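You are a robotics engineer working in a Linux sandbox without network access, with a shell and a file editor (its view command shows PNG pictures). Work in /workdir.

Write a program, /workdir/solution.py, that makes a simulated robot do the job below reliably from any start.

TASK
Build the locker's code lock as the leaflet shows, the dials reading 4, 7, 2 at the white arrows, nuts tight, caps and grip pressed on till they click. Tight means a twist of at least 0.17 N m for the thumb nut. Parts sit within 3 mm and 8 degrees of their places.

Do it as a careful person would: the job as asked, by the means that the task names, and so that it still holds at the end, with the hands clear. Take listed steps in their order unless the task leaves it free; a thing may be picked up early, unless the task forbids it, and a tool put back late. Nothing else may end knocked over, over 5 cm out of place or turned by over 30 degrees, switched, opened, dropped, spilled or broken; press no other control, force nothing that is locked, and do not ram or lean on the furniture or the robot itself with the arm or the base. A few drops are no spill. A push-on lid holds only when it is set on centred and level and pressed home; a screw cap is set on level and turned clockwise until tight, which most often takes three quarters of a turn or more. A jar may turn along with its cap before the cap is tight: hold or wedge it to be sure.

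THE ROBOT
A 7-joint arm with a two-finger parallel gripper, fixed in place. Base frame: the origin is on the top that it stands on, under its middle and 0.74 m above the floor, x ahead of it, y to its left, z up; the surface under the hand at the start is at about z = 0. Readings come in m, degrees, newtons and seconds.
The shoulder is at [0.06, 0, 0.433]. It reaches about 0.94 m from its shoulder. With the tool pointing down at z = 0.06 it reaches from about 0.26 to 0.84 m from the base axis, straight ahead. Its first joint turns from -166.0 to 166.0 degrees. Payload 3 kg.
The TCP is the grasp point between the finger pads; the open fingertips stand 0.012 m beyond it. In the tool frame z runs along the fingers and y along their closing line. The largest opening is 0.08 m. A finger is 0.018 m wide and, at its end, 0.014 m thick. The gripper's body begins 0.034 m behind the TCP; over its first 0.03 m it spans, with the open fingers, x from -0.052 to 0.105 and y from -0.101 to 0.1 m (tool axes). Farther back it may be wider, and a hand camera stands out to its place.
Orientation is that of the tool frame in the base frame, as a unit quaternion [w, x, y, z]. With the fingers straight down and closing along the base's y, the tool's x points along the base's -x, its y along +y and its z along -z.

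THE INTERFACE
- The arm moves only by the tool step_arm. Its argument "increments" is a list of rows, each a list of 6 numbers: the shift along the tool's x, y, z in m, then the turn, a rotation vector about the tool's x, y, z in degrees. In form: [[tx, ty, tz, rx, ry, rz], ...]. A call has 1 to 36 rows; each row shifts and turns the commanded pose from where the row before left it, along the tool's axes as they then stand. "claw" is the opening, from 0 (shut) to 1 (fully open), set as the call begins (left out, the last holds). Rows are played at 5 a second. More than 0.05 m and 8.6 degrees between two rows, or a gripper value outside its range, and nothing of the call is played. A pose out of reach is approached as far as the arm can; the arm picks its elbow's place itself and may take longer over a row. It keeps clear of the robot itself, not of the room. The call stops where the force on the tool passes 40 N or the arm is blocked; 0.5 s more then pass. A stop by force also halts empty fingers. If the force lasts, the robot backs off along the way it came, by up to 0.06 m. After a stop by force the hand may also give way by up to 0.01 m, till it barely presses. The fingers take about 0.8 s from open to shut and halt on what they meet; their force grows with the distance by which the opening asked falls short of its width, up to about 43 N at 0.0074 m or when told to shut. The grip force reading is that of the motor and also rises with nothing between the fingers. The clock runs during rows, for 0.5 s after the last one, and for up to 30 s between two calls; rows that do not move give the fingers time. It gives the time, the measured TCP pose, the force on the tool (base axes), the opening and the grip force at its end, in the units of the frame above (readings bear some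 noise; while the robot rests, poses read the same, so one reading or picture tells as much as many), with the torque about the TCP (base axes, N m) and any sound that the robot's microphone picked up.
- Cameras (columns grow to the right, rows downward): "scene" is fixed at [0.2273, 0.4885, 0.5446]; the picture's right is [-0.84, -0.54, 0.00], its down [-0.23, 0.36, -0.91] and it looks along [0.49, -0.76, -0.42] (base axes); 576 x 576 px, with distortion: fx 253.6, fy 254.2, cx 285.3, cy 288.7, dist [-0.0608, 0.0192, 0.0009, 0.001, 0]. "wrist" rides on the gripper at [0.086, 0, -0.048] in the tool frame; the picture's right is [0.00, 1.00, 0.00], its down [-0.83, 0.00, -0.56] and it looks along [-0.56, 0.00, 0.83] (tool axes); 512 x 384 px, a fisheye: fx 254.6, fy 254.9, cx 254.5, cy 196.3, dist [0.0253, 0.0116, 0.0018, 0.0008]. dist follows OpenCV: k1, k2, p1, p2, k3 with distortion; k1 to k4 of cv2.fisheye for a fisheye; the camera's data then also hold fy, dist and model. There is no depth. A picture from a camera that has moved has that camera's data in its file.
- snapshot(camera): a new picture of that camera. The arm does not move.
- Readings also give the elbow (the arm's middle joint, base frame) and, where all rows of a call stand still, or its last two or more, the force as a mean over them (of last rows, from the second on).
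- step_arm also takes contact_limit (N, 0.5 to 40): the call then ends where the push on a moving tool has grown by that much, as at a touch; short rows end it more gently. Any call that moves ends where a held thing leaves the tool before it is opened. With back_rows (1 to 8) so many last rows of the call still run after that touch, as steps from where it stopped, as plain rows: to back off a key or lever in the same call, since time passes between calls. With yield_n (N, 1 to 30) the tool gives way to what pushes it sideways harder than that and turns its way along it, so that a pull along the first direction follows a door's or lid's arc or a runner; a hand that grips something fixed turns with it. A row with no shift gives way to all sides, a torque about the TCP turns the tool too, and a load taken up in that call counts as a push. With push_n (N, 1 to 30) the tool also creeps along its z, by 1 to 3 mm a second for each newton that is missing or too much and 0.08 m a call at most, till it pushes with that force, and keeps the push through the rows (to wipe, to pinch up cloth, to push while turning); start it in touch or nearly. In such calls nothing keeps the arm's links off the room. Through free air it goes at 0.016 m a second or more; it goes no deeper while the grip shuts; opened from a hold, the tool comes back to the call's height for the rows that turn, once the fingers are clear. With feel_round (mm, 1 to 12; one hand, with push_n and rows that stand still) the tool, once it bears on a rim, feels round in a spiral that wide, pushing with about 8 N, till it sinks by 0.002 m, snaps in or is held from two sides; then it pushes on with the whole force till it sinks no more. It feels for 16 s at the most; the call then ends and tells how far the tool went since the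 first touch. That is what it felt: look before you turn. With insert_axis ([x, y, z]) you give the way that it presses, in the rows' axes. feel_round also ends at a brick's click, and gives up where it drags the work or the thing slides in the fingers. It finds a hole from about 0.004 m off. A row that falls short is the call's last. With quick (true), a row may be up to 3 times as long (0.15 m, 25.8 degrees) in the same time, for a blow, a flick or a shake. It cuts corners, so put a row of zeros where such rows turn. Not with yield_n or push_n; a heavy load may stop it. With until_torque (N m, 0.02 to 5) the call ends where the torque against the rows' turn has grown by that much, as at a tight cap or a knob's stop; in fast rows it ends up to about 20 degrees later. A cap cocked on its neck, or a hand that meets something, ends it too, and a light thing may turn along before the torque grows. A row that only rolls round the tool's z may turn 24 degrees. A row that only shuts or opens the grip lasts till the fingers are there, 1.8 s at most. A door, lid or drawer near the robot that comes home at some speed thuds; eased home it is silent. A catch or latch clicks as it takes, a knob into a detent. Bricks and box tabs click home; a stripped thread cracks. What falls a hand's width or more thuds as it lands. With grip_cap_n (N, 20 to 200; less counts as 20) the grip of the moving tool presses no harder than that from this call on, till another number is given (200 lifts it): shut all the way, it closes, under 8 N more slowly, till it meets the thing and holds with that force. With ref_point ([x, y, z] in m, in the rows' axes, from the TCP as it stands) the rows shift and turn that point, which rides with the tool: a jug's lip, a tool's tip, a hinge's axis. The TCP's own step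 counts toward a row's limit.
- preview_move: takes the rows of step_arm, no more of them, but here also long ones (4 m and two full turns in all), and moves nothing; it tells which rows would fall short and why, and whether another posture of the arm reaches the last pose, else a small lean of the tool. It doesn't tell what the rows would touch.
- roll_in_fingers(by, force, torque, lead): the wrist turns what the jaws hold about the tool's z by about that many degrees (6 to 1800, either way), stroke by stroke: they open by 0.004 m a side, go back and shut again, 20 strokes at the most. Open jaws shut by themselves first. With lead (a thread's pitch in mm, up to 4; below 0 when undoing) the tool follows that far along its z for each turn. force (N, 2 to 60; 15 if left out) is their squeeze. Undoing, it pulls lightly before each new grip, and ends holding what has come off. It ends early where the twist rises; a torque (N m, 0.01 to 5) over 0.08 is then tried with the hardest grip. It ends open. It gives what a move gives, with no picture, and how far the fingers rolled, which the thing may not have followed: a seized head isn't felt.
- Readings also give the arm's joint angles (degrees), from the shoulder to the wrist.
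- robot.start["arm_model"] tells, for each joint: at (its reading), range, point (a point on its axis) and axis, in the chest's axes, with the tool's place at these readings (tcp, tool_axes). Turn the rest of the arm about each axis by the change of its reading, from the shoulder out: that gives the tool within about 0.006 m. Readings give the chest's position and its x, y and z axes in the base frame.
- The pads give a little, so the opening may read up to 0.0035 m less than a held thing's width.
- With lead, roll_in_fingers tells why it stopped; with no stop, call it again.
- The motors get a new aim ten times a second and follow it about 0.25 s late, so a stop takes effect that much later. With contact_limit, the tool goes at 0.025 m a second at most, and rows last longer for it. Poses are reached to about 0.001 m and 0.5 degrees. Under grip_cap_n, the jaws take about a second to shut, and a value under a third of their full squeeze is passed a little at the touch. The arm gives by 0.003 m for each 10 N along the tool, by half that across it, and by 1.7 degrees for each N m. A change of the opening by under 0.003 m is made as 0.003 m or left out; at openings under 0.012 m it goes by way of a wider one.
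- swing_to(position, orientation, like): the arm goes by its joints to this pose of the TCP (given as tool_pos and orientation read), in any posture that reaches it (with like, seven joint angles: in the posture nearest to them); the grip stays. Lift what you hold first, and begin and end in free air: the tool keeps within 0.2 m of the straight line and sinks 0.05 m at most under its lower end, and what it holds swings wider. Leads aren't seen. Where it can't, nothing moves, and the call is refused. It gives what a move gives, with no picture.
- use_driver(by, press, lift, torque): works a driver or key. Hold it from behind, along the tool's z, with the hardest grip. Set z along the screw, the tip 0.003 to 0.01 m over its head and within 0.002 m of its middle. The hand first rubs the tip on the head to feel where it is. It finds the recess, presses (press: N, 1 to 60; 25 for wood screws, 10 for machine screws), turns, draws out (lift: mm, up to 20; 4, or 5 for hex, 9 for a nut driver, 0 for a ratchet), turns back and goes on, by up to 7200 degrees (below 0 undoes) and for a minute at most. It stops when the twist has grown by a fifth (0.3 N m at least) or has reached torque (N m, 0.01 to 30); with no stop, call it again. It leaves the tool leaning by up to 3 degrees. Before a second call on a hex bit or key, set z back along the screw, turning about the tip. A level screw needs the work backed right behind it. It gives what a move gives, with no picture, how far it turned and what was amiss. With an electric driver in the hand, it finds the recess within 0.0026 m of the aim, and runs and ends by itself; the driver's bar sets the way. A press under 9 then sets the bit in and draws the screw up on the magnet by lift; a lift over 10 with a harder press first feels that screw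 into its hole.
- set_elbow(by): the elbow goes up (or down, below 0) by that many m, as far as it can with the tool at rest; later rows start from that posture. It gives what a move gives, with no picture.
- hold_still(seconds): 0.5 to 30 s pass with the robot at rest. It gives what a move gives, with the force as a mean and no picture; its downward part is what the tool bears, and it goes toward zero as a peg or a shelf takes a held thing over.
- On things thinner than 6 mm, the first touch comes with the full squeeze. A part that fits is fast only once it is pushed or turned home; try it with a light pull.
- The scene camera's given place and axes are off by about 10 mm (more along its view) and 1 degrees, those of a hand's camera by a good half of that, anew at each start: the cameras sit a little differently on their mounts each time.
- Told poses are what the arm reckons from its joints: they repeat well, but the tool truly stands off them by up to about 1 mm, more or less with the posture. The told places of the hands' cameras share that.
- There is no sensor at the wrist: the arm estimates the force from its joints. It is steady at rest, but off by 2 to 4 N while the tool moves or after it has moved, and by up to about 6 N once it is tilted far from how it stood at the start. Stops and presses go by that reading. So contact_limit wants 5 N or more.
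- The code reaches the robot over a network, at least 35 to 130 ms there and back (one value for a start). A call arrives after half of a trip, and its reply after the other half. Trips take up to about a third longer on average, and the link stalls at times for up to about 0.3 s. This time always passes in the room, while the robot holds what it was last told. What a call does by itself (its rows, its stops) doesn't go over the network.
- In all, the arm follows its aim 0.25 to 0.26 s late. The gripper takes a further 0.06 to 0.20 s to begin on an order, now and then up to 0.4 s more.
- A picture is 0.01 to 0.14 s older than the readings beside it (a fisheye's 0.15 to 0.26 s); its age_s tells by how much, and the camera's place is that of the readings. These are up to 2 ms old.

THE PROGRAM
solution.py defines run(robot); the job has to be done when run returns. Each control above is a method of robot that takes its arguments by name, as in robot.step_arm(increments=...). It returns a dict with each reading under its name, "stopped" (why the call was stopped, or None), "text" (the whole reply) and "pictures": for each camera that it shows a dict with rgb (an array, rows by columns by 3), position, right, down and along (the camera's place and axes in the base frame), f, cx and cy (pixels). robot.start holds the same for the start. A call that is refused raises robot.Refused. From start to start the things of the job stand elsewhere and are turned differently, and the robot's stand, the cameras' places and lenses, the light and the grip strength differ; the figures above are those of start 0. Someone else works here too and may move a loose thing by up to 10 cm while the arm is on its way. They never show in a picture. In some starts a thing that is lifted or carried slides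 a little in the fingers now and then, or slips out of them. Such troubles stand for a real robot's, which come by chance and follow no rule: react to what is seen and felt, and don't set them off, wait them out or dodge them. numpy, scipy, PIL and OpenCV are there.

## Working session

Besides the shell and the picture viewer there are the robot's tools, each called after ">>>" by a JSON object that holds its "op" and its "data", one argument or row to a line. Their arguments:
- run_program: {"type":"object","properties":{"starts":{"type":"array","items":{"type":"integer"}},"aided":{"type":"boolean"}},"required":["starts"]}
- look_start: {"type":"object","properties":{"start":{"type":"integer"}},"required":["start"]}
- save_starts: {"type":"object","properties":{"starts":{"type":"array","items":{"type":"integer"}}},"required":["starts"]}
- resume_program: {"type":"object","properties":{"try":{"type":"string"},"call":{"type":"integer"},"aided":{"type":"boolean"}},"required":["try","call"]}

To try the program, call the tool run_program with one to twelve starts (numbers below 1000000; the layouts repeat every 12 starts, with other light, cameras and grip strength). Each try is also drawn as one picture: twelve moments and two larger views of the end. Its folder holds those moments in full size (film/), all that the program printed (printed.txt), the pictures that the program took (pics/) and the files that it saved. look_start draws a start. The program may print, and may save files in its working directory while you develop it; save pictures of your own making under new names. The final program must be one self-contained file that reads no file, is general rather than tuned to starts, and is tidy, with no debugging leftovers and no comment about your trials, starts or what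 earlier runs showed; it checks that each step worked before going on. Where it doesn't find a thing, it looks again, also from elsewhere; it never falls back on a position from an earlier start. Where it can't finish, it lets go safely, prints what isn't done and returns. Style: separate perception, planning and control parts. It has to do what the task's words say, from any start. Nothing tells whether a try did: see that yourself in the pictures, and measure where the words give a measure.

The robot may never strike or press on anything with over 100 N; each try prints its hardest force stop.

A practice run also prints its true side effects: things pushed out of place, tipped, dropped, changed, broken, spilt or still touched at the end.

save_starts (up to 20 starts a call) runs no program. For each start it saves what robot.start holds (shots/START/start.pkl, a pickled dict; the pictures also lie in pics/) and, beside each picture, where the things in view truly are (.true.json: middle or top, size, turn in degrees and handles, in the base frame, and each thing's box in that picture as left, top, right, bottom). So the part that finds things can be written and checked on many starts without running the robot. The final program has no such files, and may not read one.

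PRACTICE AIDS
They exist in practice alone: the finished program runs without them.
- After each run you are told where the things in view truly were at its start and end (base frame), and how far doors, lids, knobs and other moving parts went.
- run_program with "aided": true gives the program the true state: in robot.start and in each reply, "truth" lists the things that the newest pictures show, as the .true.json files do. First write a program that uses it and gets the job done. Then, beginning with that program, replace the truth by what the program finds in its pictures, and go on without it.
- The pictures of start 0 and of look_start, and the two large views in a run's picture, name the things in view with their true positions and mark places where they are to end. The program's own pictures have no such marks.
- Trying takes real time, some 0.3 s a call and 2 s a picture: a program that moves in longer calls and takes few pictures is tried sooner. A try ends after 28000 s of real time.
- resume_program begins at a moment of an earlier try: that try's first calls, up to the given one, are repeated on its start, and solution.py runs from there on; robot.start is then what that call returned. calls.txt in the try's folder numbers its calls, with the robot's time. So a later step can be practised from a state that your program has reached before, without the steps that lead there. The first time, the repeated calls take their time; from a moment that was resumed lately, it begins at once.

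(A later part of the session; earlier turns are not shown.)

```bash
cd /workdir && cat src/b_models.py && cat src/e_arm.py
```

```text
# ============================================================================ the things

CASE_FLOOR, CASE_TOP, COVER_TOP, STUD_TOP, HUB_TOP, PIN_TOP = 17.0, 29.5, 37.5, 49.0, 50.0, 60.0
PINS = [(-50.0, 2.0), (0.0, 2.0), (50.0, 2.0)]
STUDS = [(-96.0, -7.0), (96.0, -7.0)]
POST = (25.0, 8.7)
POST_TOP, POST_SHOULDER = 33.0, 22.5
BOARD, BOARD_TOP = (-420.0, 420.0, -135.0, 195.0), 12.0
WHOLE_BOARD = np.array(BOARD) + (-20, 20, -20, 20)
GROUND = Shape().block(*BOARD, -BOARD_TOP, 0).block(-2000, 2000, -2000, 2000, -100, -BOARD_TOP)
FINGER_TIP, FINGER_HALF_WIDTH, FULL_OPENING = 12.0, 9.0, 80.0


def door_shape():
    shape = Shape(3.0).block(-129, 129, -74, 74, 0, 13.5)
    shape.outline(rectangle(-129.8, 129.8, -74.7, 74.7), 12.6, bottom=0, sharp=False)
    shape.outline(rectangle(-45, 45, 41, 59), 14.3)
    shape.outline([(-13, -37), (-13, -34), (-84, -34), (-84, 20), (84, 20), (84, -34), (13, -34),
                   (13, -37), (108, -37), (108, 23), (-108, 23), (-108, -37), (-13, -37)], CASE_TOP)
    shape.line([(x, y, CASE_FLOOR) for x, y in rectangle(-84, 84, -34, 20)[1:]], (0, 0, 1))
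    shape.block(-108, 108, -37, 23, 13.5, CASE_FLOOR)
    for wall in ((-108, -13, -37, -34), (13, 108, -37, -34), (-108, 108, 20, 23),
                 (-108, -84, -37, 23), (84, 108, -37, 23)):
        shape.block(*wall, CASE_FLOOR, CASE_TOP)
    for pin in PINS:
        shape.barrel(3, CASE_FLOOR, PIN_TOP, 1, pin)
    for stud in STUDS:
        shape.barrel(3, CASE_TOP, STUD_TOP, 1, stud)
    return shape


def bolt_shape():
    shape = Shape(1.6).block(-66, 66, 3.7, 13.7, 0, 9).block(-12, 12, -24, 3.7, 0, 9)
    shape.outline([(-12, 3.7), (-12, -24), (12, -24), (12, 3.7), (66, 3.7), (66, 13.7), (-66, 13.7),
                   (-66, 3.7), (-12, 3.7)], 9, bottom=0)
    for x, _ in PINS:
        shape.block(x - 3, x + 3, 13.7, 23.6, 0, 7)
        shape.outline([(x + 3, 14.5), (x + 3, 23.6), (x - 3, 23.6), (x - 3, 14.5)], 7)
    return shape.barrel(5, 9, POST_SHOULDER, 0, POST).barrel(3.5, POST_SHOULDER, POST_TOP, 1, POST)


def wheel_shape():
    shape = Shape().barrel(17, 0, 7, arc=(-75, 255)).barrel(7, 7, 33, 0.8).ring(3.25, 33)
    shape.outline([(-4.1, -16.5), (-4.1, -10), (4.1, -10), (4.1, -16.5)], 7)
    return shape.block(-1.2, 1.2, -9.1, 9.1, 7, 31)


def cover_shape():
    shape = Shape(2.2).block(-108, 108, -29, 29, 0, 8)
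    shape.outline(rectangle(-108, 108, -29, 29), 8, bottom=0).outline(rectangle(19, 31, -26, -11), 8)
    for x, _ in PINS:
        shape.ring(10, 8, (x, 10))
        shape.outline([(x - 4.8, -23.2), (x + 4.8, -23.2), (x, -11.8), (x - 4.8, -23.2)], 8)
    for x, _ in STUDS:
        shape.ring(3.4, 8, (x, 1))
    return shape


def dial_shape():
    shape = Shape().disc(21, 0.4, 11.8, 20.8)
    for digit in range(10):
        slot = carry(turn(z=36 * digit), [(x, y, 11.8) for x, y in ((-1.6, -7.3), (-1.6, -9.9), (1.6, -9.9), (1.6, -7.3))])
        shape.line(slot, (0, 0, 1))
    return shape


def batten_shape(places, height):
    shape = Shape()
    for x in places:
        shape.block(x - 6.5, x + 6.5, -35, 37, 0, height)
    return shape


def finger_shape(opening):
    """The fingers in the tool's frame, with the edges of the pads that face the camera."""
    shape = Shape()
    for side in (-1, 1):
        inner, back, outer = (side * (opening / 2 + depth) for depth in (0.0, 9.3, 14.3))
        shape.line([(9, inner, 9.4), (9, outer, 9.4), (9, outer, -6)], (1, 0, 0))
        shape.line([(9, back, 8), (9, back, -6)], (1, 0, 0))
        for near, far, top, bottom in ((0, 14, -8.5, 9.1), (9, 20, -16, -8), (12, 26, -36, -16)):
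            shape.block(-9, 8.8, *sorted((side * (opening / 2 + near), side * (opening / 2 + far))), top, bottom)
    return shape


def hand_shape(opening):
    """The room that the hand takes up, in the tool's frame."""
    shape = Shape()
    for side in (-1, 1):
        for near, far, top, bottom in ((0, 14.5, -6, FINGER_TIP), (3, 21, -14, -6), (8, 29, -34, -14)):
            shape.block(-FINGER_HALF_WIDTH, FINGER_HALF_WIDTH,
                        *sorted((side * (opening / 2 + near), side * (opening / 2 + far))), top, bottom)
    shape.block(-20, 20, -95, 95, -42, -34).block(-24, 24, -101, 101, -60, -42).block(-32, 32, -103, 103, -100, -60)
    shape.block(-53, -30, -20, 20, -88, -45).block(72, 112, -15, 15, -85, -38).block(30, 80, -8, 8, -112, -65)
    return shape.barrel(55, -260, -100)


class Kind:
    """One kind of thing.

    It is found by its level face at the height face, lying at one of the heights rests, when
    the share least of its edges shows and its lightness, redness and blueness lie within tints.
    The jaws close across width, on one of the places grasp_at, with their tips at the height
    tips and the hand at one of the headings and leans. A part without headings is round; it
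    stands proud of its seat till it is made fast. A small part lies on its side with the tilt
    lying, is then taken at the height waist of its axis, and rocks upright from the tilt poise.
    """

    def __init__(self, name, shape, face, least=0.5, tints=(), rests=(0.0,), width=0.0, tips=0.0,
                 grasp_at=((0, 0),), headings=(), leans=(0,), proud=0.0, lying=90.0, waist=None, poise=4.0):
        self.name, self.shape, self.face, self.least, self.tints, self.rests = name, shape, face, least, tints, rests
        self.width, self.tips, self.grasp_at, self.headings, self.leans = width, tips, grasp_at, headings, leans
        self.proud, self.lying, self.waist, self.poise = proud, lying, waist or face / 2, poise
        self.round = not headings
        self.lowest_tips = min(tips, 2.5) if self.round else tips
        self.tops = shape.tops(4.0)
        self.foot = self.tops * (1, 1, 0)
        self.hull = np.vstack([self.tops, self.foot])
        self.height = self.tops[:, 2].max()
        self.radius = length(self.tops[:, :2], axis=1).max()
        self.long = self.radius > 50
        cells = grid(-self.radius, self.radius, -self.radius, self.radius, 6.0 if self.long else 2.0, face)
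        self.swatch = cells[shape.distance(cells - (0, 0, face - 3.5)) < -2]
        cells = np.vstack([self.swatch * (1, 1, 0) + (0, 0, z) for z in np.arange(3.5, self.height, 4.0)])
        self.core = cells[shape.distance(cells) < -2]


DOOR = Kind('door', door_shape(), face=13.5)
COVER = Kind('cover', cover_shape(), face=8, least=0.7, tints=((0, 1.1), (0.7, 1.15), (0.85, 1.5)), rests=(8.0, 0.0),
             width=58, tips=0.8, grasp_at=((0, 0), (-20, 0), (20, 0)), headings=(0, 180), leans=(0, 8, 16))
BOLT = Kind('bolt', bolt_shape(), face=9, least=0.58, tints=((0.3, 2.4), (0.5, 1.15), (0.9, 1.8)), rests=(6.0, 0.0),
            width=10, tips=13.7, grasp_at=(POST,), headings=range(0, 360, 15), leans=(0, 8, 16))
DIAL = Kind('dial', dial_shape(), face=11.8, least=0.55, tints=((0.7, 2.0), (0.86, 1.06), (1.0, 1.3)),
            width=42, tips=1.5, headings=range(0, 360, 6), poise=55)
WHEEL = Kind('wheel', wheel_shape(), face=7, least=0.52, tints=((0.25, 1.5), (0.85, 1.6), (0.0, 0.92)),
             width=14, tips=16, headings=(75, 90, 105, 255, 270, 285), lying=111, waist=24, poise=48)
NUT = Kind('thumb nut', Shape().disc(12, 1, 13, 11.2).ring(3.15, 13), face=13, least=0.52,
           tints=((0.4, 2.4), (0.5, 1.15), (0.9, 1.8)), width=24, tips=1.5, proud=7.2, poise=45)
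CAP = Kind('cap', Shape().button(10.05, 12.8, 1.3), face=12.8, least=0.7,
           tints=((0, 0.85), (0.88, 1.12), (0.98, 1.3)), width=20, tips=2.0, proud=2.0, poise=40)
GRIP = Kind('grip', Shape().button(7.8, 17.0, 1.3), face=17.0, least=0.66,
            tints=((0.3, 1.3), (1.15, 9.0), (0.92, 1.4)), width=16, tips=9.7, proud=2.0, poise=26)
KINDS = (COVER, BOLT, WHEEL, DIAL, NUT, CAP, GRIP)
BATTENS = {BOLT: Kind('battens', batten_shape((-55, 0, 55), 6), face=6),
           COVER: Kind('battens', batten_shape((-75, 75), 8), face=8)}


def grounded(kind, pose, height):
    """The pose raised or lowered till the part's lowest point is at the height."""
    return shift(z=height - carry(pose, kind.hull)[:, 2].min()) @ pose


def flipped(kind, pose):
    """The pose in which a part takes up the same room the other way up."""
    return pose @ shift(z=kind.face) @ turn(y=180)


class Part:
    """A thing of a kind and its pose in the base frame."""

    def __init__(self, kind, pose):
        self.kind, self.pose = kind, pose

    @property
    def place(self):
        return self.pose[:3, 3]

    @property
    def middle(self):
        return carry(self.pose, (0, 0, self.kind.height / 2))

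    @property
    def tops(self):
        """Points on the part that the hand may meet from above."""
        return carry(self.pose, self.kind.tops if tilt_of(self.pose) < 45 else self.kind.hull)

    def overlaps(self, other):
        """Whether the two things take up the same ground."""
        for one, two in ((self, other), (other, self)):
            points = carry(inverse(one.pose) @ two.pose, two.kind.swatch) * (1, 1, 0) + (0, 0, 3)
            if (one.kind.shape.distance(points) < -1).mean() > 0.1:
                return True
        return False


class Step:
    """A step of the leaflet: a part of a kind goes to its seat on the door, entering at a height."""

    def __init__(self, name, kind, seat, entry):
        self.name, self.kind, self.seat = name, kind, seat
        self.rise = entry - seat[2, 3]

    def fulfilled(self, error):
        """Whether a part that is shifted and turned from its seat by so much sits in its place."""
        return length(error[:2]) < 2.8 and error[2] < (1.5 if self.kind is not GRIP else 2.5) and abs(error[5]) < 6

    def askew(self, error):
        """Whether a part with that error is seated, but should be set straighter for the steps to come."""
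        if length(error[:3]) > 3.5 or abs(error[5]) > 15:
            return False
        if self.kind is BOLT:
            return error[1] + 0.9 * abs(error[5]) > 2.2
        return self.kind in (WHEEL, DIAL) and abs(error[5]) > 3.5


BOLT_SEAT = shift(0, -35, CASE_FLOOR)
SIDES = ('left', 'middle', 'right')
STEPS = [
    Step('the bolt', BOLT, BOLT_SEAT, CASE_TOP),
    *(Step(f'the {side} wheel', WHEEL, shift(*pin, CASE_FLOOR), PIN_TOP) for side, pin in zip(SIDES, PINS)),
    Step('the cover', COVER, shift(0, -8, CASE_TOP), HUB_TOP),
    *(Step(f'the {side} nut', NUT, shift(*stud, COVER_TOP), STUD_TOP) for side, stud in zip(SIDES[::2], STUDS)),
    *(Step(f'the {side} dial', DIAL, shift(*pin, COVER_TOP) @ turn(z=-36 * digit), HUB_TOP)
      for side, pin, digit in zip(SIDES, PINS, CODE)),
    *(Step(f'the {side} cap', CAP, shift(*pin, HUB_TOP + 0.5), PIN_TOP) for side, pin in zip(SIDES, PINS)),
    Step('the grip', GRIP, BOLT_SEAT @ shift(*POST, POST_SHOULDER + 0.5), CASE_FLOOR + POST_TOP),
]


# ============================================================================ control

TOUCH, NUDGE = 6.0, 12.0
ATTEMPTS = 12
SWINGS = (0, 120, -120)
PRESSES = (18.0, 30.0)
NUT_TWIST, NUT_STROKE, NUT_STROKES = 0.17, 200.0, 22


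class Arm:
    """Moves the tool through poses and keeps the latest readings."""

    def __init__(self, robot):
        self.robot = robot
        self.heard = ''
        self.note(robot.start)

    def note(self, reply):
        w, x, y, z = reply['orientation']
        self.pose = shift(*(1000 * np.array(reply['tool_pos'])))
        self.pose[:3, :3] = Rotation.from_quat([x, y, z, w]).as_matrix()
        self.joints = np.array(reply['joint angles'], float)
        self.opening = 1000 * reply['opening']
        self.gripping = reply['gripper_force'] > 10
        self.torque = reply['torque'][2]
        self.stopped = reply['stopped']
        self.heard += ' '.join(line for line in reply['text'].splitlines() if line.startswith('heard'))

    def call(self, control, **arguments):
        try:
            self.note(getattr(self.robot, control)(**arguments))
        except self.robot.Refused as refusal:
            raise Setback(f'the robot refused a move: {refusal}') from refusal

    @property
    def skew(self):
        """How far the upper arm or the forearm has rolled out of the arm's usual posture."""
        return abs(self.joints[[2, 4]]).max()

    def off(self, goal):
        return length(self.pose[:3, 3] - goal[:3, 3])

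    def follow(self, poses, **options):
        """Plays the poses, one a row. Tells whether the arm went through without a stop."""
        for first in range(0, max(len(poses) - 1, 1), 35):
            chain = [self.pose, *poses[first:first + 36]]
            steps = [untwist(inverse(before) @ after).round(4) for before, after in zip(chain, chain[1:])]
            self.call('step_arm', increments=[(step / (1000, 1000, 1000, 1, 1, 1)).tolist() for step in steps], **options)
            if self.stopped:
                return False
        return True

    def move(self, *goals, stride=35.0, rest=1, **options):
        """Goes through the goals, by at most stride a row."""
        return self.follow(path([self.pose, *goals], stride) + [goals[-1]] * rest, **options)

    def travel(self, *goals, **options):
        """Goes through free air and comes to rest at the last goal, the elbow up."""
        self.move(*goals, rest=4, **options)
        if not self.stopped and 20 < abs(self.joints[2]) and self.skew < 80:
            self.call('set_elbow', by=0.2)
        if not self.stopped and 1.5 < self.off(goals[-1]) < 15:
            self.move(goals[-1], rest=4)
        if self.stopped or self.off(goals[-1]) > 3:
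            raise Setback(self.stopped or 'the arm fell short')

    def swing(self, goal):
        """Goes by the joints, and so into the arm's usual posture; a skewed arm goes in stages."""
        start, (end, _) = self.joints, posture_for(goal)
        count = 1 + int(self.skew / 50)
        for stage in range(1, count + 1):
            joints = start + (end - start) * stage / count
            tool = goal if stage == count else tool_for(joints)
            x, y, z, w = Rotation.from_matrix(tool[:3, :3]).as_quat()
            self.call('swing_to', position=(tool[:3, 3] / 1000).tolist(), orientation=[w, x, y, z], like=joints.tolist())
            if self.stopped:
                raise Setback(self.stopped)

    def lower(self, goal, above):
        """Lines up over the goal and goes down to it till the tool meets something. Returns the height left."""
        for height, stride in ((above + 4, 10), (above, 2.5)):
            if not self.move(shift(z=height) @ goal, stride=stride):
                raise Setback(self.stopped)
        return self.sink(goal, TOUCH)

    def sink(self, goal, limit):
        self.move(goal, stride=3, contact_limit=limit)
        return self.pose[2, 3] - goal[2, 3]

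    def rise(self, height):
        self.move(shift(z=height) @ self.pose, stride=8)

    def push(self, force, **options):
        """Presses straight down with a force."""
        down = carry(inverse(self.pose), self.pose[:3, 3] - (0, 0, 1))
        self.follow([self.pose] * 12, push_n=force, insert_axis=down.tolist(), **options)

    def roll(self, angle, pace):
        """Rolls about the tool's axis, clockwise for an angle above zero."""
        angles = np.linspace(0, angle, 1 + int(np.ceil(abs(angle) / pace)))[1:]
        if not self.follow([self.pose @ turn(z=reached) for reached in (*angles, angle)]):
            raise Setback(self.stopped)

    def jaws(self, opening):
        self.follow([self.pose] * 5, claw=min(opening / FULL_OPENING, 1.0))
```

```bash
cd /workdir && cat src/d_planning.py
```

```text
# ============================================================================ planning

SHOULDER = np.array([60.0, 0.0, 433.0])
UPPER_ARM, FOREARM, ELBOW_ASIDE, WRIST_BEHIND, WRIST_ASIDE = 316.0, 384.0, 82.5, 207.0, 88.0
LEAST_BEND = -31.0
STRETCH_RANGE = (218.0, 716.0)
HEADING_RANGE = (-108.0, 198.0)
TURNING_RANGE = (350.0, 620.0)
SWING_HEIGHT = 150.0
CAMERA_AT = (86.0, 0.0, -48.0)
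PLINTH = Shape().block(-250, 145, -145, 228, 0, 105).barrel(100, 0, 500, at=SHOULDER[:2])
LEAFLET_SIDE = Shape().block(-900, 900, 0, 300, -500, 0)
LEAFLET_SIDE_AT = shift(y=BOARD[3] + 36) @ turn(x=65)
JAW_GAP = 5.0
HAND_CLEARANCE, LOAD_CLEARANCE = 9.0, 18.0
STEEP_LEANS = (-14, -8, 0, 8, 16, 24, 32, 40)


def tool_pose(place, heading, lean=0.0):
    """The tool with its camera looking along the heading, leaning so that the camera rises."""
    return shift(*place) @ turn(z=heading) @ turn(y=lean) @ np.diag([-1.0, 1.0, -1.0, 1.0])


def lean_of(tool):
    return 180 - tilt_of(tool)


def viewpoint(target, heading, lean, height, slant):
    """The tool's pose from which the camera sees the target from a height, slant off the vertical."""
    eye = carry(shift(*target) @ turn(z=heading), (-height * np.tan(np.radians(slant)), 0, height))
    return tool_pose(eye - carry(tool_pose((0, 0, 0), heading, lean), CAMERA_AT), heading, lean)


def bearing_of(place):
    return np.degrees(np.arctan2(place[1] - SHOULDER[1], place[0] - SHOULDER[0]))


def distance_out(place):
    return length(place[:2] - SHOULDER[:2])


def place_at(bearing, distance, height):
    return carry(shift(*SHOULDER[:2]) @ turn(z=bearing), (distance, 0, height))


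def heading_of(tool):
    """The tool's heading, counted in the turn that the last joint allows there."""
    middle = bearing_of(tool[:3, 3]) + np.mean(HEADING_RANGE)
    return middle + wrap(np.degrees(np.arctan2(-tool[0, 1], tool[1, 1])) - middle)


def twirl_of(tool):
    """The tool's heading, counted from the arm's bearing."""
    return heading_of(tool) - bearing_of(tool[:3, 3])


def turns_far(start, goal):
    return abs(twirl_of(goal) - twirl_of(start)) > 45


def moved_to(tool, place):
    """The tool at another place, turned as the arm's first joint turns it."""
    return shift(*place) @ turn(z=bearing_of(place) - bearing_of(tool[:3, 3])) @ shift(*-tool[:3, 3]) @ tool


def tool_for(joints):
    """The tool's pose at the given joint angles."""
    return (shift(*SHOULDER) @ turn(z=joints[0]) @ turn(y=joints[1]) @ turn(z=joints[2]) @ shift(ELBOW_ASIDE, 0, UPPER_ARM)
            @ turn(y=joints[3]) @ shift(-ELBOW_ASIDE, 0, FOREARM) @ turn(z=joints[4]) @ turn(y=joints[5])
            @ shift(-WRIST_ASIDE, 0, WRIST_BEHIND) @ turn(z=joints[6]))


def posture_for(tool):
    """The joint angles, elbow up, for a tool that is about upright, and the wrist's distance from the shoulder."""
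    flange = carry(tool, (0, 0, -WRIST_BEHIND)) - SHOULDER
    along = flange @ tool[:3, 2]
    across = np.sqrt(flange @ flange - along ** 2) - WRIST_ASIDE
    stretch, slope = np.hypot(along, across), np.degrees(np.arctan2(across, along))
    upper, fore = np.hypot(UPPER_ARM, ELBOW_ASIDE), np.hypot(FOREARM, ELBOW_ASIDE)

    def corner(near, far):
        """The angle between a link and the line from shoulder to wrist, its crank included."""
        cosine = (near ** 2 + stretch ** 2 - far ** 2) / (2 * near * stretch)
        return np.degrees(np.arccos(np.clip(cosine, -1, 1)) + np.arcsin(ELBOW_ASIDE / near))

    pitch, bend = 180 - slope - corner(upper, fore), slope - corner(fore, upper)
    return np.array([bearing_of(tool[:3, 3]), pitch, 0, 180 - pitch - bend, 0, bend, -twirl_of(tool)]), stretch


def ease_of(tool):
    """One well within the arm's reach and its wrist's range, below zero outside them."""
    (*_, bend, roll), stretch = posture_for(tool)
    return min(1.0, (STRETCH_RANGE[1] - stretch) / 25, (stretch - STRETCH_RANGE[0]) / 40, (bend - LEAST_BEND) / 10,
               (-roll - HEADING_RANGE[0]) / 25, (HEADING_RANGE[1] + roll) / 15)


def leans_of(tool):
    """How far the fingers lean towards the robot, and to either side."""
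    inward, sideways, _ = carry(turn(z=twirl_of(tool)), (np.degrees(np.arcsin(tool[2, 0])), 0, 0))
    return inward, abs(sideways)


def steady(tool):
    """Whether the wrist is bent enough to lean the tool that far without flipping over."""
    place, (inward, sideways) = tool[:3, 3], leans_of(tool)
    return lean_of(tool) < 18 or posture_for(tool_pose(place, bearing_of(place), inward))[0][5] > 5 + 0.7 * sideways


def path(corners, stride, swing=8.0):
    """Tool poses through the corners, without the first, on ways that curve round the robot's base."""
    poses = []
    for ends in zip(corners[:-1], corners[1:]):
        places = np.array([(bearing_of(tool[:3, 3]), distance_out(tool[:3, 3]), tool[2, 3]) for tool in ends])
        headings = np.array([heading_of(tool) for tool in ends])
        leans = np.array([untwist(inverse(tool_pose(tool[:3, 3], heading)) @ tool)[3:]
                          for tool, heading in zip(ends, headings)])
        span = length((places[1] - places[0]) * (np.radians(places[:, 1].max()), 1, 1))
        angle = np.hypot(headings[1] - headings[0], length(leans[1] - leans[0]))
        count = max(1, int(np.ceil(max(span / stride, angle / swing))))
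        for share in np.arange(1, count + 1) / count:
            mix = np.array([1 - share, share])
            poses.append(tool_pose(place_at(*(mix @ places)), mix @ headings) @ turn(*(mix @ leans)))
    return poses


def holds_of(kind, leans, tips):
    """The tool's poses, in a part's frame, in which it can hold the part."""
    holds = []
    for lean, place, heading in itertools.product(leans, kind.grasp_at, kind.headings or (0,)):
        sine, cosine = np.sin(np.radians(lean)), np.cos(np.radians(lean))
        height = tips + FINGER_TIP * cosine + FINGER_HALF_WIDTH * abs(sine)
        holds.append(shift(*place) @ turn(z=heading) @ tool_pose((7 * sine, 0, height), 0, lean))
    return holds


def fallen_holds(part):
    """Ways for the jaws to close on a fallen part: the width between them, and tool poses from deep to shallow.

    Only a hold across the part's axis can stand it up; the others serve to fetch it out of a corner.
    """
    kind, axis = part.kind, part.pose[:3, 2]
    if kind.long:
        yield from ((kind.width, [part.pose @ hold]) for hold in holds_of(kind, STEEP_LEANS, kind.tips))
        return
    for heading in np.degrees(np.arctan2(axis[1], axis[0])) + np.arange(0, 360, 15):
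        closing = turn(z=heading)[:3, 1]
        width, middle, leans = kind.width, carry(part.pose, (0, 0, kind.waist)), range(-24, 57, 8)
        if abs(closing @ axis) > 0.2:
            spans = (carry(part.pose, kind.hull) - part.middle) @ closing
            width, middle, leans = np.ptp(spans) + 1, part.middle + closing * (spans.min() + spans.max()) / 2, (0, 16)
        for lean in leans:
            yield width, [tool_pose(middle + (0, 0, lift), heading, lean) for lift in range(0, 13, 2)]


def releases(kind, held):
    """The ways to let a held part go over a level, the best first: fault, rank, pose and the pose it rocks into.

    With rank 0 it ends upright, with rank 1 on its side, with rank 2 on its head.
    """
    corners, ways = hand_shape(kind.width + 2 * JAW_GAP).corners(), []
    for lean in range(-28, 61, 4):
        pose = tool_pose((0, 0, 0), 0, lean) @ held
        pose = grounded(kind, turn(z=-yaw_of(pose)) @ shift(*-pose[:3, 3]) @ pose, 0)
        drop = max(0.0, -carry(pose @ inverse(held), corners)[:, 2].min())
        for rank, (rest, play) in enumerate(((0, kind.poise), (kind.lying, 70 - kind.poise), (180, kind.poise))):
            if abs(tilt_of(pose) - rest) <= play and drop < 8 and not (kind.long and rank):
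                landing = grounded(kind, turn(z=np.degrees(np.arctan2(pose[1, 2], pose[0, 2]))) @ turn(y=rest), 0)
                fault = 10 * rank + 4 * abs(tilt_of(pose) - rest) / play + drop / 3 + abs(lean) / 40
                ways.append((fault, rank, shift(z=drop) @ pose, landing))
    return sorted(ways, key=lambda way: way[0])


def centred(kind, held):
    """A part's pose in the tool's frame once the jaws have drawn it to their middle."""
    places = [carry(held, (*place, kind.tips)) for place in kind.grasp_at]
    return shift(y=-min(places, key=length)[1]) @ held


def wiggles(kind, tool, held, entered):
    """Tool poses to try where a part catches: shifts, mostly along the camera's view, and turns about the part."""
    ahead = turn(z=heading_of(tool))
    shifts = [shift(*carry(ahead, (x, y, 0))) @ tool for x, y in ((1.3, 0), (-1.3, 0), (0, 1.2), (0, -1.2), (2.5, 0), (-2.5, 0))]
    middle = levelled(tool @ held)
    turns = [middle @ turn(z=yaw) @ inverse(middle) @ tool
             for yaw in (() if kind.round else (0.7, -0.7) if kind.long else (3, -3, 6, -6))]
    return turns + shifts[:4] if entered else shifts + turns


def facing(wheel, bolt):
    """A wheel's pose, turned a little so that its notch faces the nearest finger of the bolt."""
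    x, y, _ = min(carry(inverse(wheel) @ bolt, [(x, 22, 0) for x, _ in PINS]), key=length)
    return wheel @ turn(z=np.clip(np.degrees(np.arctan2(x, -y)), -6, 6))


def alike(kind, pose):
    """The poses in which a part lies just as it does in this one."""
    return [pose @ turn(z=yaw) for yaw in (range(0, 360, 15) if kind.round else (0,))]


def best_first(rated):
    return [item for merit, item in sorted(rated, key=lambda pair: -pair[0]) if np.isfinite(merit)]


def around(place, reach):
    return place[0] - reach, place[0] + reach, place[1] - reach, place[1] + reach


class Bench:
    """What is known of the work place: the door, the parts built onto it, the loose ones and their battens."""

    def __init__(self, door):
        self.board = door
        self.door = Part(DOOR, door)
        self.built = []
        self.loose = []
        self.battens = {}
        self.failed = []
        self.last_seen = {}

    def things(self, skip=None):
        return [thing for thing in (self.door, *self.built, *self.loose, *self.battens.values()) if thing is not skip]

    def screens(self, skip=None):
        """The shapes that may hide a thing; the loose parts are left out, as they may have been moved."""
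        return [(thing.kind.shape, thing.pose) for thing in (self.door, *self.built) if thing is not skip]

    def tops(self, skip=None):
        return np.vstack([thing.tops for thing in self.things(skip)])

    def move_door(self, pose):
        change = levelled(pose) @ inverse(self.door.pose)
        for thing in (self.door, *self.built):
            thing.pose = change @ thing.pose

    def update(self, seen, judged):
        """Takes in the parts seen, in place of those that were judged anew or stood where they stand."""
        self.loose = [part for part in self.loose if part not in judged and not any(map(part.overlaps, seen))] + seen
        for part in seen:
            if part.kind in BATTENS and abs(part.place[2] - self.board[2, 3] - part.kind.rests[0]) < 3:
                self.battens.setdefault(part.kind, Part(BATTENS[part.kind], at_height(part.pose, self.board[2, 3])))

    def lacks(self, kind):
        """Whether fewer parts of the kind are known than the leaflet takes."""
        return sum(part.kind is kind for part in self.built + self.loose) < sum(step.kind is kind for step in STEPS)

    def merit(self, tool, hand, tops):
        """How good a pose is for the hand among the things' tops; minus infinity if it won't do."""
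        ease = ease_of(tool)
        if ease < 0:
            return -np.inf
        corners = carry(tool, hand.corners())
        near = tops[(length(tops[:, :2] - tool[:2, 3], axis=1) < 150) & (tops[:, 2] > corners[:, 2].min() - 12)]
        wrist = carry(tool, [(0, 0, -WRIST_BEHIND)])
        to_leaflet = LEAFLET_SIDE.distance(carry(inverse(self.board @ LEAFLET_SIDE_AT), np.vstack([wrist, corners])))
        gap = min(hand.distance(carry(inverse(tool), near)).min(initial=12), PLINTH.distance(corners).min(),
                  to_leaflet[0] - WRIST_ASIDE, to_leaflet.min())
        failures = sum(length(other[:3, 3] - tool[:3, 3]) < 70 and abs(heading_of(other) - heading_of(tool)) < 25
                       for other in self.failed)
        return ease + gap / 6 - 1.5 * failures if gap > 0.3 else -np.inf

    def reaches(self, part, pose, holds, lift, heading):
        """For each hold of the part in this pose, the best pose of the tool and its merit, the heading being liked."""
        hand, tops = hand_shape(part.kind.width + 2 * JAW_GAP), self.tops(part)
        for hold in holds:
            tools = [turned @ hold for turned in alike(part.kind, pose)]
            yield max(((self.merit(tool, hand, tops) - abs(heading_of(tool) - heading) / 400, tool)
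                       for tool in tools if ease_of(shift(z=lift) @ tool) >= 0),
                      key=lambda pair: pair[0], default=(-np.inf, None))

    def takes(self, part, holds, heading):
        """The ways to take the part up: merit, hold and the tool's pose."""
        return [(merit - lean_of(hold) / 16, hold, tool)
                for hold, (merit, tool) in zip(holds, self.reaches(part, part.pose, holds, 25, heading)) if np.isfinite(merit)]

    def transfer(self, part, takes, goal):
        """The best pair of tool poses that takes the part up in one of these ways and sets it at the goal, or None."""
        ends = self.reaches(part, goal, [hold for _, hold, _ in takes], 35, bearing_of(goal[:3, 3]) + np.mean(HEADING_RANGE))
        plans = best_first([(start + end, (up, down)) for (start, _, up), (end, down) in zip(takes, ends)])
        return plans[0] if plans else None

    def grasp_for(self, part, step, heading):
        """The best pair of tool poses that takes the part to the step's seat, or None."""
        takes = self.takes(part, holds_of(part.kind, part.kind.leans, part.kind.tips), heading)
        return self.transfer(part, takes, self.door.pose @ step.seat)

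    def free_spots(self, part, room=45.0):
        """Poses on the bare board in which the part could stand, best with so much room around, the handiest first."""
        kind, others = part.kind, self.things(part)
        tops = np.vstack([other.tops for other in others if other.kind is not DOOR]
                         + [carry(self.door.pose, grid(-130, 130, -75, 75, 10))])
        rated = []
        for place in carry(self.board, grid(*(np.array(BOARD) + (30, -30, 25, -25)), 20)):
            awkward = max(abs(distance_out(place) - 500) - 130, 0)
            if awkward > 70 or length(tops[:, :2] - place[:2], axis=1).min() < 28:
                continue
            for yaw in (0,) if kind.round else range(0, 360, 30):
                pose = shift(*place) @ turn(z=yaw_of(self.board) + yaw)
                x, y, _ = carry(inverse(self.board) @ pose, kind.foot).T
                edge = min(x.min() - BOARD[0], BOARD[1] - x.max(), y.min() - BOARD[2], BOARD[3] - y.max())
                gap = kind.shape.distance(carry(inverse(pose), tops) * (1, 1, 0) + (0, 0, 3)).min()
                if edge > 10 and gap > 15:
                    rated.append((min(gap, room) / 15 + min(edge, 30) / 30 - awkward / 30 - length(place - part.place) / 150, pose))
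        return best_first(rated)

    def awkward_takes(self, part, heading):
        """The ways to take a part from far off or from a tight corner: with a leaning tool, or by its upper edge."""
        kind = part.kind
        return (self.takes(part, holds_of(kind, STEEP_LEANS, kind.lowest_tips), heading)
                or self.takes(part, holds_of(kind, STEEP_LEANS, max(kind.lowest_tips, kind.face - 5)), heading))

    def way_aside(self, part, step, heading):
        """Tool poses that take the part to a spot on the board from which it can go to its seat; or None."""
        takes, there = self.awkward_takes(part, heading), part.pose
        for spot in self.free_spots(part)[:150] if takes else ():
            plan = self.transfer(part, takes, spot)
            part.pose = spot
            onward = plan and self.grasp_for(part, step, heading)
            part.pose = there
            if onward:
                return plan
        return None

    def in_the_way(self, part, heading):
        """The loose neighbour that keeps the hand from the part; the part itself if there is none."""
        others = sorted((other for other in self.loose if other is not part), key=lambda other: length(other.place - part.place))
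        for other in () if self.awkward_takes(part, heading) else others[:3]:
            self.loose.remove(other)
            freed = self.awkward_takes(part, heading)
            self.loose.append(other)
            if freed:
                return other
        return part

    def ways_down(self, part, start, held, spots):
        """Ways from the tool's start to set a held part on a spot, the best first: rank, tool pose, the part as it will lie."""
        hand, tops = hand_shape(part.kind.width + 2 * JAW_GAP), self.tops(part)
        spots = [turned for spot in spots[:600 if part.kind.headings else 50] for turned in alike(part.kind, spot)]
        for _, rank, pose, landing in releases(part.kind, held)[:5]:
            tools = ((spot, spot @ pose @ inverse(held)) for spot in spots)
            free = ((spot, tool) for spot, tool in tools if steady(tool) and self.merit(tool, hand, tops) > 1)
            yield from best_first([(-leans_of(tool)[1] / 10 - abs(twirl_of(tool) - twirl_of(start)) / 60,
                                    (rank, tool, Part(part.kind, spot @ landing))) for spot, tool in itertools.islice(free, 36)])

    def fallen_takes(self, part, skip):
        """The ways to take a fallen part, the most promising first: the rank of its best release, tool pose and opening."""
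        tops, rated = np.vstack([self.tops(skip), carry(part.pose, part.kind.hull)]), []
        for width, tools in fallen_holds(part):
            hand = hand_shape(width + 8)
            corners = hand.corners()
            for tool in tools if steady(tools[0]) and ease_of(shift(z=30) @ tools[0]) >= 0 else ():
                aloft = GROUND.distance(carry(inverse(self.board) @ tool, corners)).min() > 0.5
                merit = self.merit(tool, hand, tops) if aloft else -np.inf
                if np.isfinite(merit):
                    merit -= lean_of(tool) / 40 + leans_of(tool)[1] / 25 + (tool[2, 3] - tools[0][2, 3]) / 12 + 2 * (width != part.kind.width)
                    rated += [(merit - fault, (rank, tool, width + 8))
                              for fault, rank, _, _ in releases(part.kind, inverse(tool) @ part.pose)[:1]]
                    break
        return best_first(rated)

    def way_up(self, part):
        """An opening and tool poses that take a fallen part to the board, upright or easier to stand up; or None."""
        spots = self.free_spots(part, 110)
        for _, up, opening in self.fallen_takes(part, part)[:6]:
            for rank, down, landed in itertools.islice(self.ways_down(part, up, inverse(up) @ part.pose, spots), 0, 36, 2):
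                if rank == 0 or any(onward < rank for onward, _, _ in self.fallen_takes(landed, part)):
                    return opening, up, down
        return None

    def views(self, target, height, slants, heading):
        """Tool poses from which to look at the target; the first slant and the heading are preferred."""
        hand, tops, rated = hand_shape(FULL_OPENING), self.tops(), []
        for slant, lean, swing in itertools.product(slants, (0, 15, 30, 40), range(-180, 180, 20)):
            if 14 <= slant + lean <= 45:
                tool = viewpoint(target, heading + swing, lean, height + 0.9 * lean, slant)
                rated.append((self.merit(tool, hand, tops) - lean / 30 - abs(slant - slants[0]) / 6 - abs(swing) / 200, tool))
        return best_first(rated)

    def turning_place(self, tool):
        """The nearest place at which the hand has room and reach to turn round."""
        place = tool[:3, 3]
        place = place_at(bearing_of(place), np.clip(distance_out(place), *TURNING_RANGE), place[2])
        x, y, z = carry(inverse(self.board), place)
        return carry(self.board, (x, min(y, BOARD[3] - 105), z))

    def swing_pose(self, tool, height):
        """An upright pose near the tool's, from or to which the arm can swing by its joints."""
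        place = self.turning_place(at_height(tool, height))
        return tool_pose(place, bearing_of(place) + twirl_of(tool))

    def clear_heights(self, tools, load=None):
        """The heights at which the tool passes over all things; load holds a carried part's points in its frame."""
        tops, body = self.tops(), hand_shape(FULL_OPENING).corners()
        ground = self.board[2, 3] + (BOLT.height + 8 if load is None else 0)
        reach = FULL_OPENING / 2 + 15 if load is None else min(abs(load[:, 1]).max(), FULL_OPENING / 2) + 15
        tips = list(itertools.product((-FINGER_HALF_WIDTH, FINGER_HALF_WIDTH), (-reach, reach), [FINGER_TIP]))
        heights = []
        for tool in tools:
            apart, needs = length(tops[:, :2] - tool[:2, 3], axis=1), []
            for points in (body[body[:, 2] <= -34], tips) + (() if load is None else (load,)):
                offsets = carry(tool, points) - tool[:3, 3]
                under = tops[apart < length(offsets[:, :2], axis=1).max() + 12, 2]
                clearance = LOAD_CLEARANCE if points is load else HAND_CLEARANCE
                needs.append(under.max(initial=ground) + clearance - offsets[:, 2].min())
            heights.append(max(needs))
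        return np.array(heights)

    def route(self, start, goal, load=None):
        """Tool poses on a way over all things. A part is carried low, and turned where there is room."""
        place = self.turning_place(start)
        turning = [moved_to(start, place), moved_to(goal, place)] if turns_far(start, goal) else []
        line = [start, *path([start, *turning, goal], 30.0 if load is None else 15.0)]
        rows = np.arange(len(line))
        straight = np.array([tool[2, 3] for tool in line])
        if load is not None:
            straight[1:-1] = 0
        needs = np.maximum(self.clear_heights(line, load), straight)
        heights = (needs - 18 * np.maximum(abs(rows - rows[:, None]) - 1, 0)).max(1)
        return [*map(at_height, line, heights), goal]
```

```bash
cd /workdir && ls runs/032_start50 | head -30; ls runs/032_start50/film; cat dev/show.py dev/off.py dev/x11.py dev/x12.py dev/log.py
```

```text
calls.txt
film
film.png
log.txt
p1.pkl
p10.pkl
p100.pkl
p101.pkl
p102.pkl
p103.pkl
p104.pkl
p105.pkl
p106.pkl
p107.pkl
p108.pkl
p109.pkl
p11.pkl
p110.pkl
p111.pkl
p112.pkl
p113.pkl
p114.pkl
p115.pkl
p116.pkl
p117.pkl
p118.pkl
p119.pkl
p12.pkl
p120.pkl
p121.pkl
00_79s.png
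01_180s.png
02_284s.png
03_565s.png
04_881s.png
05_1518s.png
06_1871s.png
07_2550s.png
08_3136s.png
09_4271s.png
10_4984s.png
11_5720s.png
exec(open('/workdir/dev/off.py').read())
ims=[]
for n in sys.argv[2:]:
    p=P(sys.argv[1],'p'+n); ims.append(p.data['rgb'])
sheet(ims,3 if len(ims)>4 else 2)
import glob,pickle,sys,time,json
from PIL import Image
for f in sorted(glob.glob('/workdir/src/[a-z]_*.py')): exec(compile(open(f).read(),f,'exec'))
M0=shift(86,0,-47.15);M0[:3,:3]=Rotation.from_matrix([[0,-.8268,-.5625],[1,0,0],[0,-.5625,.8268]]).as_matrix()
def wp(data,opening=80,mount=None):
    p=Picture(data,opening);p.tool=p.told@inverse(M0);p.pose=p.tool@(M0 if mount is None else mount);return p
def L(run,n,mount=None):
    d=pickle.load(open(f'/workdir/runs/{run}/{n}.pkl','rb'));return wp(d['r']['pictures']['wrist'],d['last']['opening']*1000,mount)
def draw(p,items,scale=3,at=None,size=(400,300)):
    if at is not None:
        c=p.pixels(np.array(at,float));M=np.array([[scale,0,size[0]/2-c[0]*scale],[0,scale,size[1]/2-c[1]*scale]])
    else: M=np.array([[scale,0,0],[0,scale,0.]]);size=tuple(int(v*scale) for v in p.image.shape[1::-1])
    im=cv2.warpAffine(p.data['rgb'],M,tuple(size),flags=cv2.INTER_CUBIC)
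    for sh,T in items:
        P,_=sh.edges(carry(inverse(T),p.eye));uv=p.pixels(carry(T,P))
        for u in uv@M[:,:2].T+M[:,2]:
            if np.all(np.abs(u)<1e4):cv2.circle(im,(int(u[0]*16),int(u[1]*16)),11,(255,0,255),-1,cv2.LINE_AA,4)
    return im
def sheet(ims,cols,name='/tmp/l1.png'):
    ims=list(ims);ims+=[ims[0]*0]*(-len(ims)%cols)
    Image.fromarray(np.vstack([np.hstack(ims[i:i+cols]) for i in range(0,len(ims),cols)])).save(name)
np.set_printoptions(precision=2,suppress=True,linewidth=160)
def P(run,n):
    d=pickle.load(open(glob.glob(f'/workdir/runs/{run}*')[0]+f'/{n}.pkl','rb'));p=Picture(d['data'],d['opening']);p.tool=d['tool'];p.pose=d['pose'];return p
def S(run,n):
    return pickle.load(open(glob.glob(f'/workdir/runs/{run}*')[0]+f'/state{n}.pkl','rb'))
LAY=[(BOLT, -315, 120, 6, 0), (COVER, 260, 155, 8, 0), (WHEEL, -190, -40, 0, 50), (WHEEL, -190, 30, 0, -35), (WHEEL, -190, 100, 0, 100),
 (DIAL, 190, 60, 0, 20), (DIAL, 260, 60, 0, -80), (DIAL, 330, 60, 0, 130), (CAP, 190, -15, 0, 0), (CAP, 250, -15, 0, 0), (CAP, 310, -15, 0, 0),
 (NUT, -270, 40, 0, 0), (NUT, -335, 40, 0, 0), (GRIP, -270, -30, 0, 0)]
def C(s,n):
    door,mount,told=pickle.load(open('/workdir/dev/cal18.pkl','rb'))[s]
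    p=P(f'018_start{s}',n);p.tool=p.told@inverse(told);p.pose=p.tool@mount;return p,door

DROPS = [(WHEEL, -127, 20, 55, 0), (WHEEL, -200, -90, 0, 1), (WHEEL, -30, 0, 78, 0), (DIAL, 125, 35, 55, 0), (DIAL, 60, 140, 0, 1), (DIAL, 110, -105, 0, 1),
         (CAP, 110, -25, 60, 0), (CAP, 250, -90, 0, 1), (CAP, -60, -105, 0, 1), (NUT, -105, -45, 60, 0), (NUT, -100, 140, 0, 1), (GRIP, -330, -80, 0, 1)]
def build(self):
    self.find_door(); b = self.bench; arm = self.arm
    for kind, x, y, z, tip in DROPS:
        try:
            self.survey([])
            part = self.inspect(min((p for p in b.loose if p.kind is kind), key=lambda p: length(p.place - b.door.place)))
            for lean in ((32, 24, 16, 0) if tip else (0, 8, 16)):
                takes = b.takes(part, holds_of(kind, (lean,), kind.tips), heading_of(arm.pose))
                if takes: break
            up = max(takes, key=lambda t: t[0])[2]
            self.grasp(part, up)
            place = carry(b.board, (x, y, z))
            if tip: tools = [tool_pose(place + (0, 0, 75), bearing_of(place) + h, lean - 88) for h in range(-60, 150, 15)]
            else: tools = [shift(*place) @ turn(z=h) @ inverse(self.held) for h in range(0, 360, 15)]
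            hand, tops = hand_shape(50), b.tops()
            self.go(max(tools, key=lambda t: b.merit(t, hand, tops) - abs(heading_of(t) - heading_of(up)) / 500))
            log('DROP', kind.name, x, y, 'lean', lean, 'tilt %.0f' % tilt_of(arm.pose @ self.held))
            arm.jaws(70); self.held = None; arm.rise(50)
            target = carry(b.board, (x, y, 10))
            self.look_at(target, 190, (0, 8, 16, 25)); self.look_at(target, 150, (28, 20, 35), 120)
        except Setback as e:
            log('  SETBACK', e); self.free_hand()
    pickle.dump((self.eyes.mounts, self.eyes.correction, b.board, b.door.pose, pack(b.loose), pack(b.built), pack(b.battens.values())), open('state0.pkl', 'wb'))
    for t in carry(b.board, grid(-280, 280, -60, 120, 180)): self.look_at(t, 220, (14, 24, 0))
Job.build = build

_build = Job.build
def build(self):
    self.find_door(); b = self.bench
    for kind, place in ((WHEEL, (523, 130)), (WHEEL, (557, 290)), (WHEEL, (605, 188)), (DIAL, (439, -3)), (DIAL, (548, -5)), (GRIP, (687, 389))):
        log('GATHER', kind.name, 'c%d' % N['call'])
        try: self.search(kind, [np.r_[place, 12.0] + (20, 20, 0)])
        except Setback as e:
            log('  SETBACK', e); self.free_hand()
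    Job.find_door = lambda self: None
    _build(self)
Job.build = build


# ---------------------------------------------------------------- dev hooks
import pickle, os, time, traceback
LOG = open('log.txt', 'w')
def fmt(v): return ' '.join('%.1f' % x for x in np.ravel(v))
_print = print
def log(*a): _print(*a, file=LOG, flush=True)
def print(*a): _print(*a); log('  PRINT', *a)
N = {'pic': 0, 'call': 0, 'time': 0}
_look = Eyes.look
def look(self, tool, opening):
    p = _look(self, tool, opening); N['call'] += 1; N['pic'] += 1
    import sys
    f = sys._getframe(2); name = f.f_code.co_name
    if name in ('look_at', 'hover'): name = f.f_back.f_code.co_name
    pickle.dump({'data': p.data, 'opening': p.opening, 'tool': p.tool, 'pose': p.pose}, open('p%d.pkl' % N['pic'], 'wb'))
    log('  pic', N['pic'], name, 'c%d' % N['call'], 'J', ' '.join('%.0f' % j for j in N.get('J', ())))
    return p
Eyes.look = look
_note = Arm.note
def note(self, reply):
    _note(self, reply); self.reply = reply; N['call'] += 1; N['time'] = reply['time']; N['J'] = reply['joint angles']
    heard = [l for l in reply['text'].splitlines() if l.startswith('heard')]
    if heard or (self.stopped and 'changed by as much' not in self.stopped): log('    !! t%.0f' % N['time'], self.stopped, heard, 'op %.1f' % self.opening, 'at', fmt(self.pose[:3, 3]))
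Arm.note = note
def tl(T): return '%s h%.0f(rel %.0f) lean %.0f' % (fmt(T[:3, 3]), heading_of(T), heading_of(T) - bearing_of(T[:3, 3]), lean_of(T))
_travel = Arm.travel
def travel(self, *goals, **o):
    b = self.pose; jb = self.reply.get('joint angles')
    try: _travel(self, *goals, **o)
    except Setback as e:
        log('    TRAVEL', e, 'from', tl(b), jb, 'to', tl(goals[-1]), 'at', tl(self.pose), self.reply['text'][:600].replace('\n', ' | ')); raise
Arm.travel = travel
_fit_held = fit_held
def fit_held(picture, kind, held):
    T, q = _fit_held(picture, kind, held); log('    held', fmt(held[:3, 3]), 'change', fmt(untwist(T @ inverse(held))), 'q %.2f' % q); return T, q
_sink = Arm.sink
def sink(self, goal, limit):
    r = _sink(self, goal, limit); log('    sink', limit, 'err', fmt(self.pose[:3, 3] - goal[:3, 3]), 'F', fmt(self.reply['wrist_force']), 'stop' if self.stopped else ''); return r
Arm.sink = sink
_push = Arm.push
def push(self, force, **o):
    b = self.pose; _push(self, force, **o); log('    push', force, o, fmt(self.pose[:3, 3] - b[:3, 3]), 'F', fmt(self.reply['wrist_force']))
Arm.push = push
_refine = refine
def refine(picture, shape, pose, spreads, windows=(4, 3, 2, 1.5, 1.5), screens=(), pivot=None):
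    import sys
    T, q = _refine(picture, shape, pose, spreads, windows, screens, pivot)
    name = sys._getframe(1).f_code.co_name
    if name.startswith('see_'):
        pv = pose if pivot is None else pivot
        log('   ', name, fmt(untwist(inverse(pv) @ T @ inverse(pose) @ pv)), 'q %.2f' % q)
    return T, q
_fit_part = fit_part
def fit_part(picture, part, *a, **k):
    import sys
    T, q = _fit_part(picture, part, *a, **k)
    name = sys._getframe(1).f_code.co_name
    if name == '<genexpr>': name = sys._getframe(2).f_code.co_name
    if name not in ('spot_parts', 'orient', '<listcomp>'): log('    fit', name, fmt(untwist(inverse(part.pose) @ T)), 'q %.2f' % q)
    return T, q
_orient = orient
def orient(picture, part, screens):
    T = _orient(picture, part, screens); log('    orient', T is not None and fmt(untwist(inverse(part.pose) @ T))); return T
_update = Bench.update
def update(self, seen, judged):
    old = list(self.loose); _update(self, seen, judged)
    def d(p): return '%s(%s)' % (p.kind.name, ' '.join('%.0f' % v for v in carry(inverse(self.board), p.place)))
    def diff(A, B): return [d(p) for p in A if not any(o.kind is p.kind and length(o.place - p.place) < 6 for o in B)]
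    if diff(old, self.loose) or diff(self.loose, old): log('    gone', diff(old, self.loose), 'new', diff(self.loose, old))
Bench.update = update
ALL = {k.name: k for k in (*KINDS, DOOR)}
def pack(ps): return [(p.kind.name if p.kind.name in ALL else ('b' if p.kind is BATTENS[BOLT] else 'c'), p.pose) for p in ps]
def unpack(ps): return [Part({**ALL, 'b': BATTENS[BOLT], 'c': BATTENS[COVER]}[n], T) for n, T in ps]
_fit = Job.fit
def fit(self, step):
    b = self.bench; i = STEPS.index(step)
    if not os.path.exists('state%d.pkl' % i):
        pickle.dump((self.eyes.mounts, self.eyes.correction, b.board, b.door.pose, pack(b.loose), pack(b.built), pack(b.battens.values())), open('state%d.pkl' % i, 'wb'))
    log('STEP', i, step.name, 'call~%d t %.1f' % (N['call'], N['time']))
    try: _fit(self, step)
    except Setback as e:
        log('  SETBACK', e); raise
Job.fit = fit
_post = fit_post
def fit_post(picture, bolt, screens):
    T = _post(picture, bolt, screens); log('    post', fmt(untwist(inverse(bolt) @ T))); return T
_roll = Arm.roll
RL = []
def roll(self, angle, pace):
    _roll(self, angle, pace)
    if angle > 0: RL.append('%.1f/%.2f' % (self.opening, self.torque))
    else: log('    rolls', ' '.join(RL), 'at', fmt(self.pose[:3, 3]), 'J', ' '.join('%.0f' % j for j in self.joints)); RL.clear()
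Arm.roll = roll
_facing = facing
def facing(wheel, bolt):
    T = _facing(wheel, bolt); log('    facing %.1f' % wrap(yaw_of(T) - yaw_of(wheel))); return T
_trim = Job.trim
def trim(self, step): log('    TRIM'); _trim(self, step)
Job.trim = trim
_aside = Job.set_aside
def set_aside(self, part): log('    ASIDE', part.kind.name); return _aside(self, part)
Job.set_aside = set_aside
_wayup = Bench.way_up
def way_up(self, part):
    w = _wayup(self, part); log('    WAYUP', part.kind.name, fmt(carry(inverse(self.board), part.middle)), 'tilt %.0f' % tilt_of(part.pose), w and 'o%.0f %s -> %s tilt %.0f' % (w[0], tl(w[1]), tl(w[2]), tilt_of(w[2] @ inverse(w[1]) @ part.pose))); return w
Bench.way_up = way_up
_fallen = spot_fallen
def spot_fallen(pictures, kind, board, *a):
    p = _fallen(pictures, kind, board, *a); log('    FALLEN', kind.name, len(pictures), p and '%s tilt %.0f q %.2f' % (fmt(carry(inverse(board), p.middle)), tilt_of(p.pose), fit_fallen(pictures, p, a[1])[1])); return p
_swing = Arm.swing
def swing(self, goal):
    j = self.joints; _swing(self, goal)
    if abs(j[[2, 4]]).max() > 60 or self.skew > 15 or self.off(goal) > 3: log('    SWING from', fmt(j), 'to', fmt(self.joints), 'off %.1f' % self.off(goal))
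Arm.swing = swing
_run = run
def run(robot):
    if os.path.exists('/workdir/dev/resume.txt') and robot.start['time'] > 0:
        f = open('/workdir/dev/resume.txt').read().strip(); i = int(f.split('state')[-1].split('.')[0])
        def find_door(self):
            self.eyes.mounts, self.eyes.correction, board, door, loose, built, battens = pickle.load(open(f, 'rb'))
            b = self.bench = Bench(board); b.door.pose = door; b.loose, b.built, b.battens = unpack(loose), unpack(built), {(BOLT if p.kind is BATTENS[BOLT] else COVER): p for p in unpack(battens)}
            self.done = STEPS[:i]; self.seated = dict(zip(STEPS, b.built)); self.fast = {s for s in self.done if s.kind.round}
        Job.find_door = find_door
    try: _run(robot)
    except Exception:
        log(traceback.format_exc()); print('CRASH', traceback.format_exc()[-300:])
```

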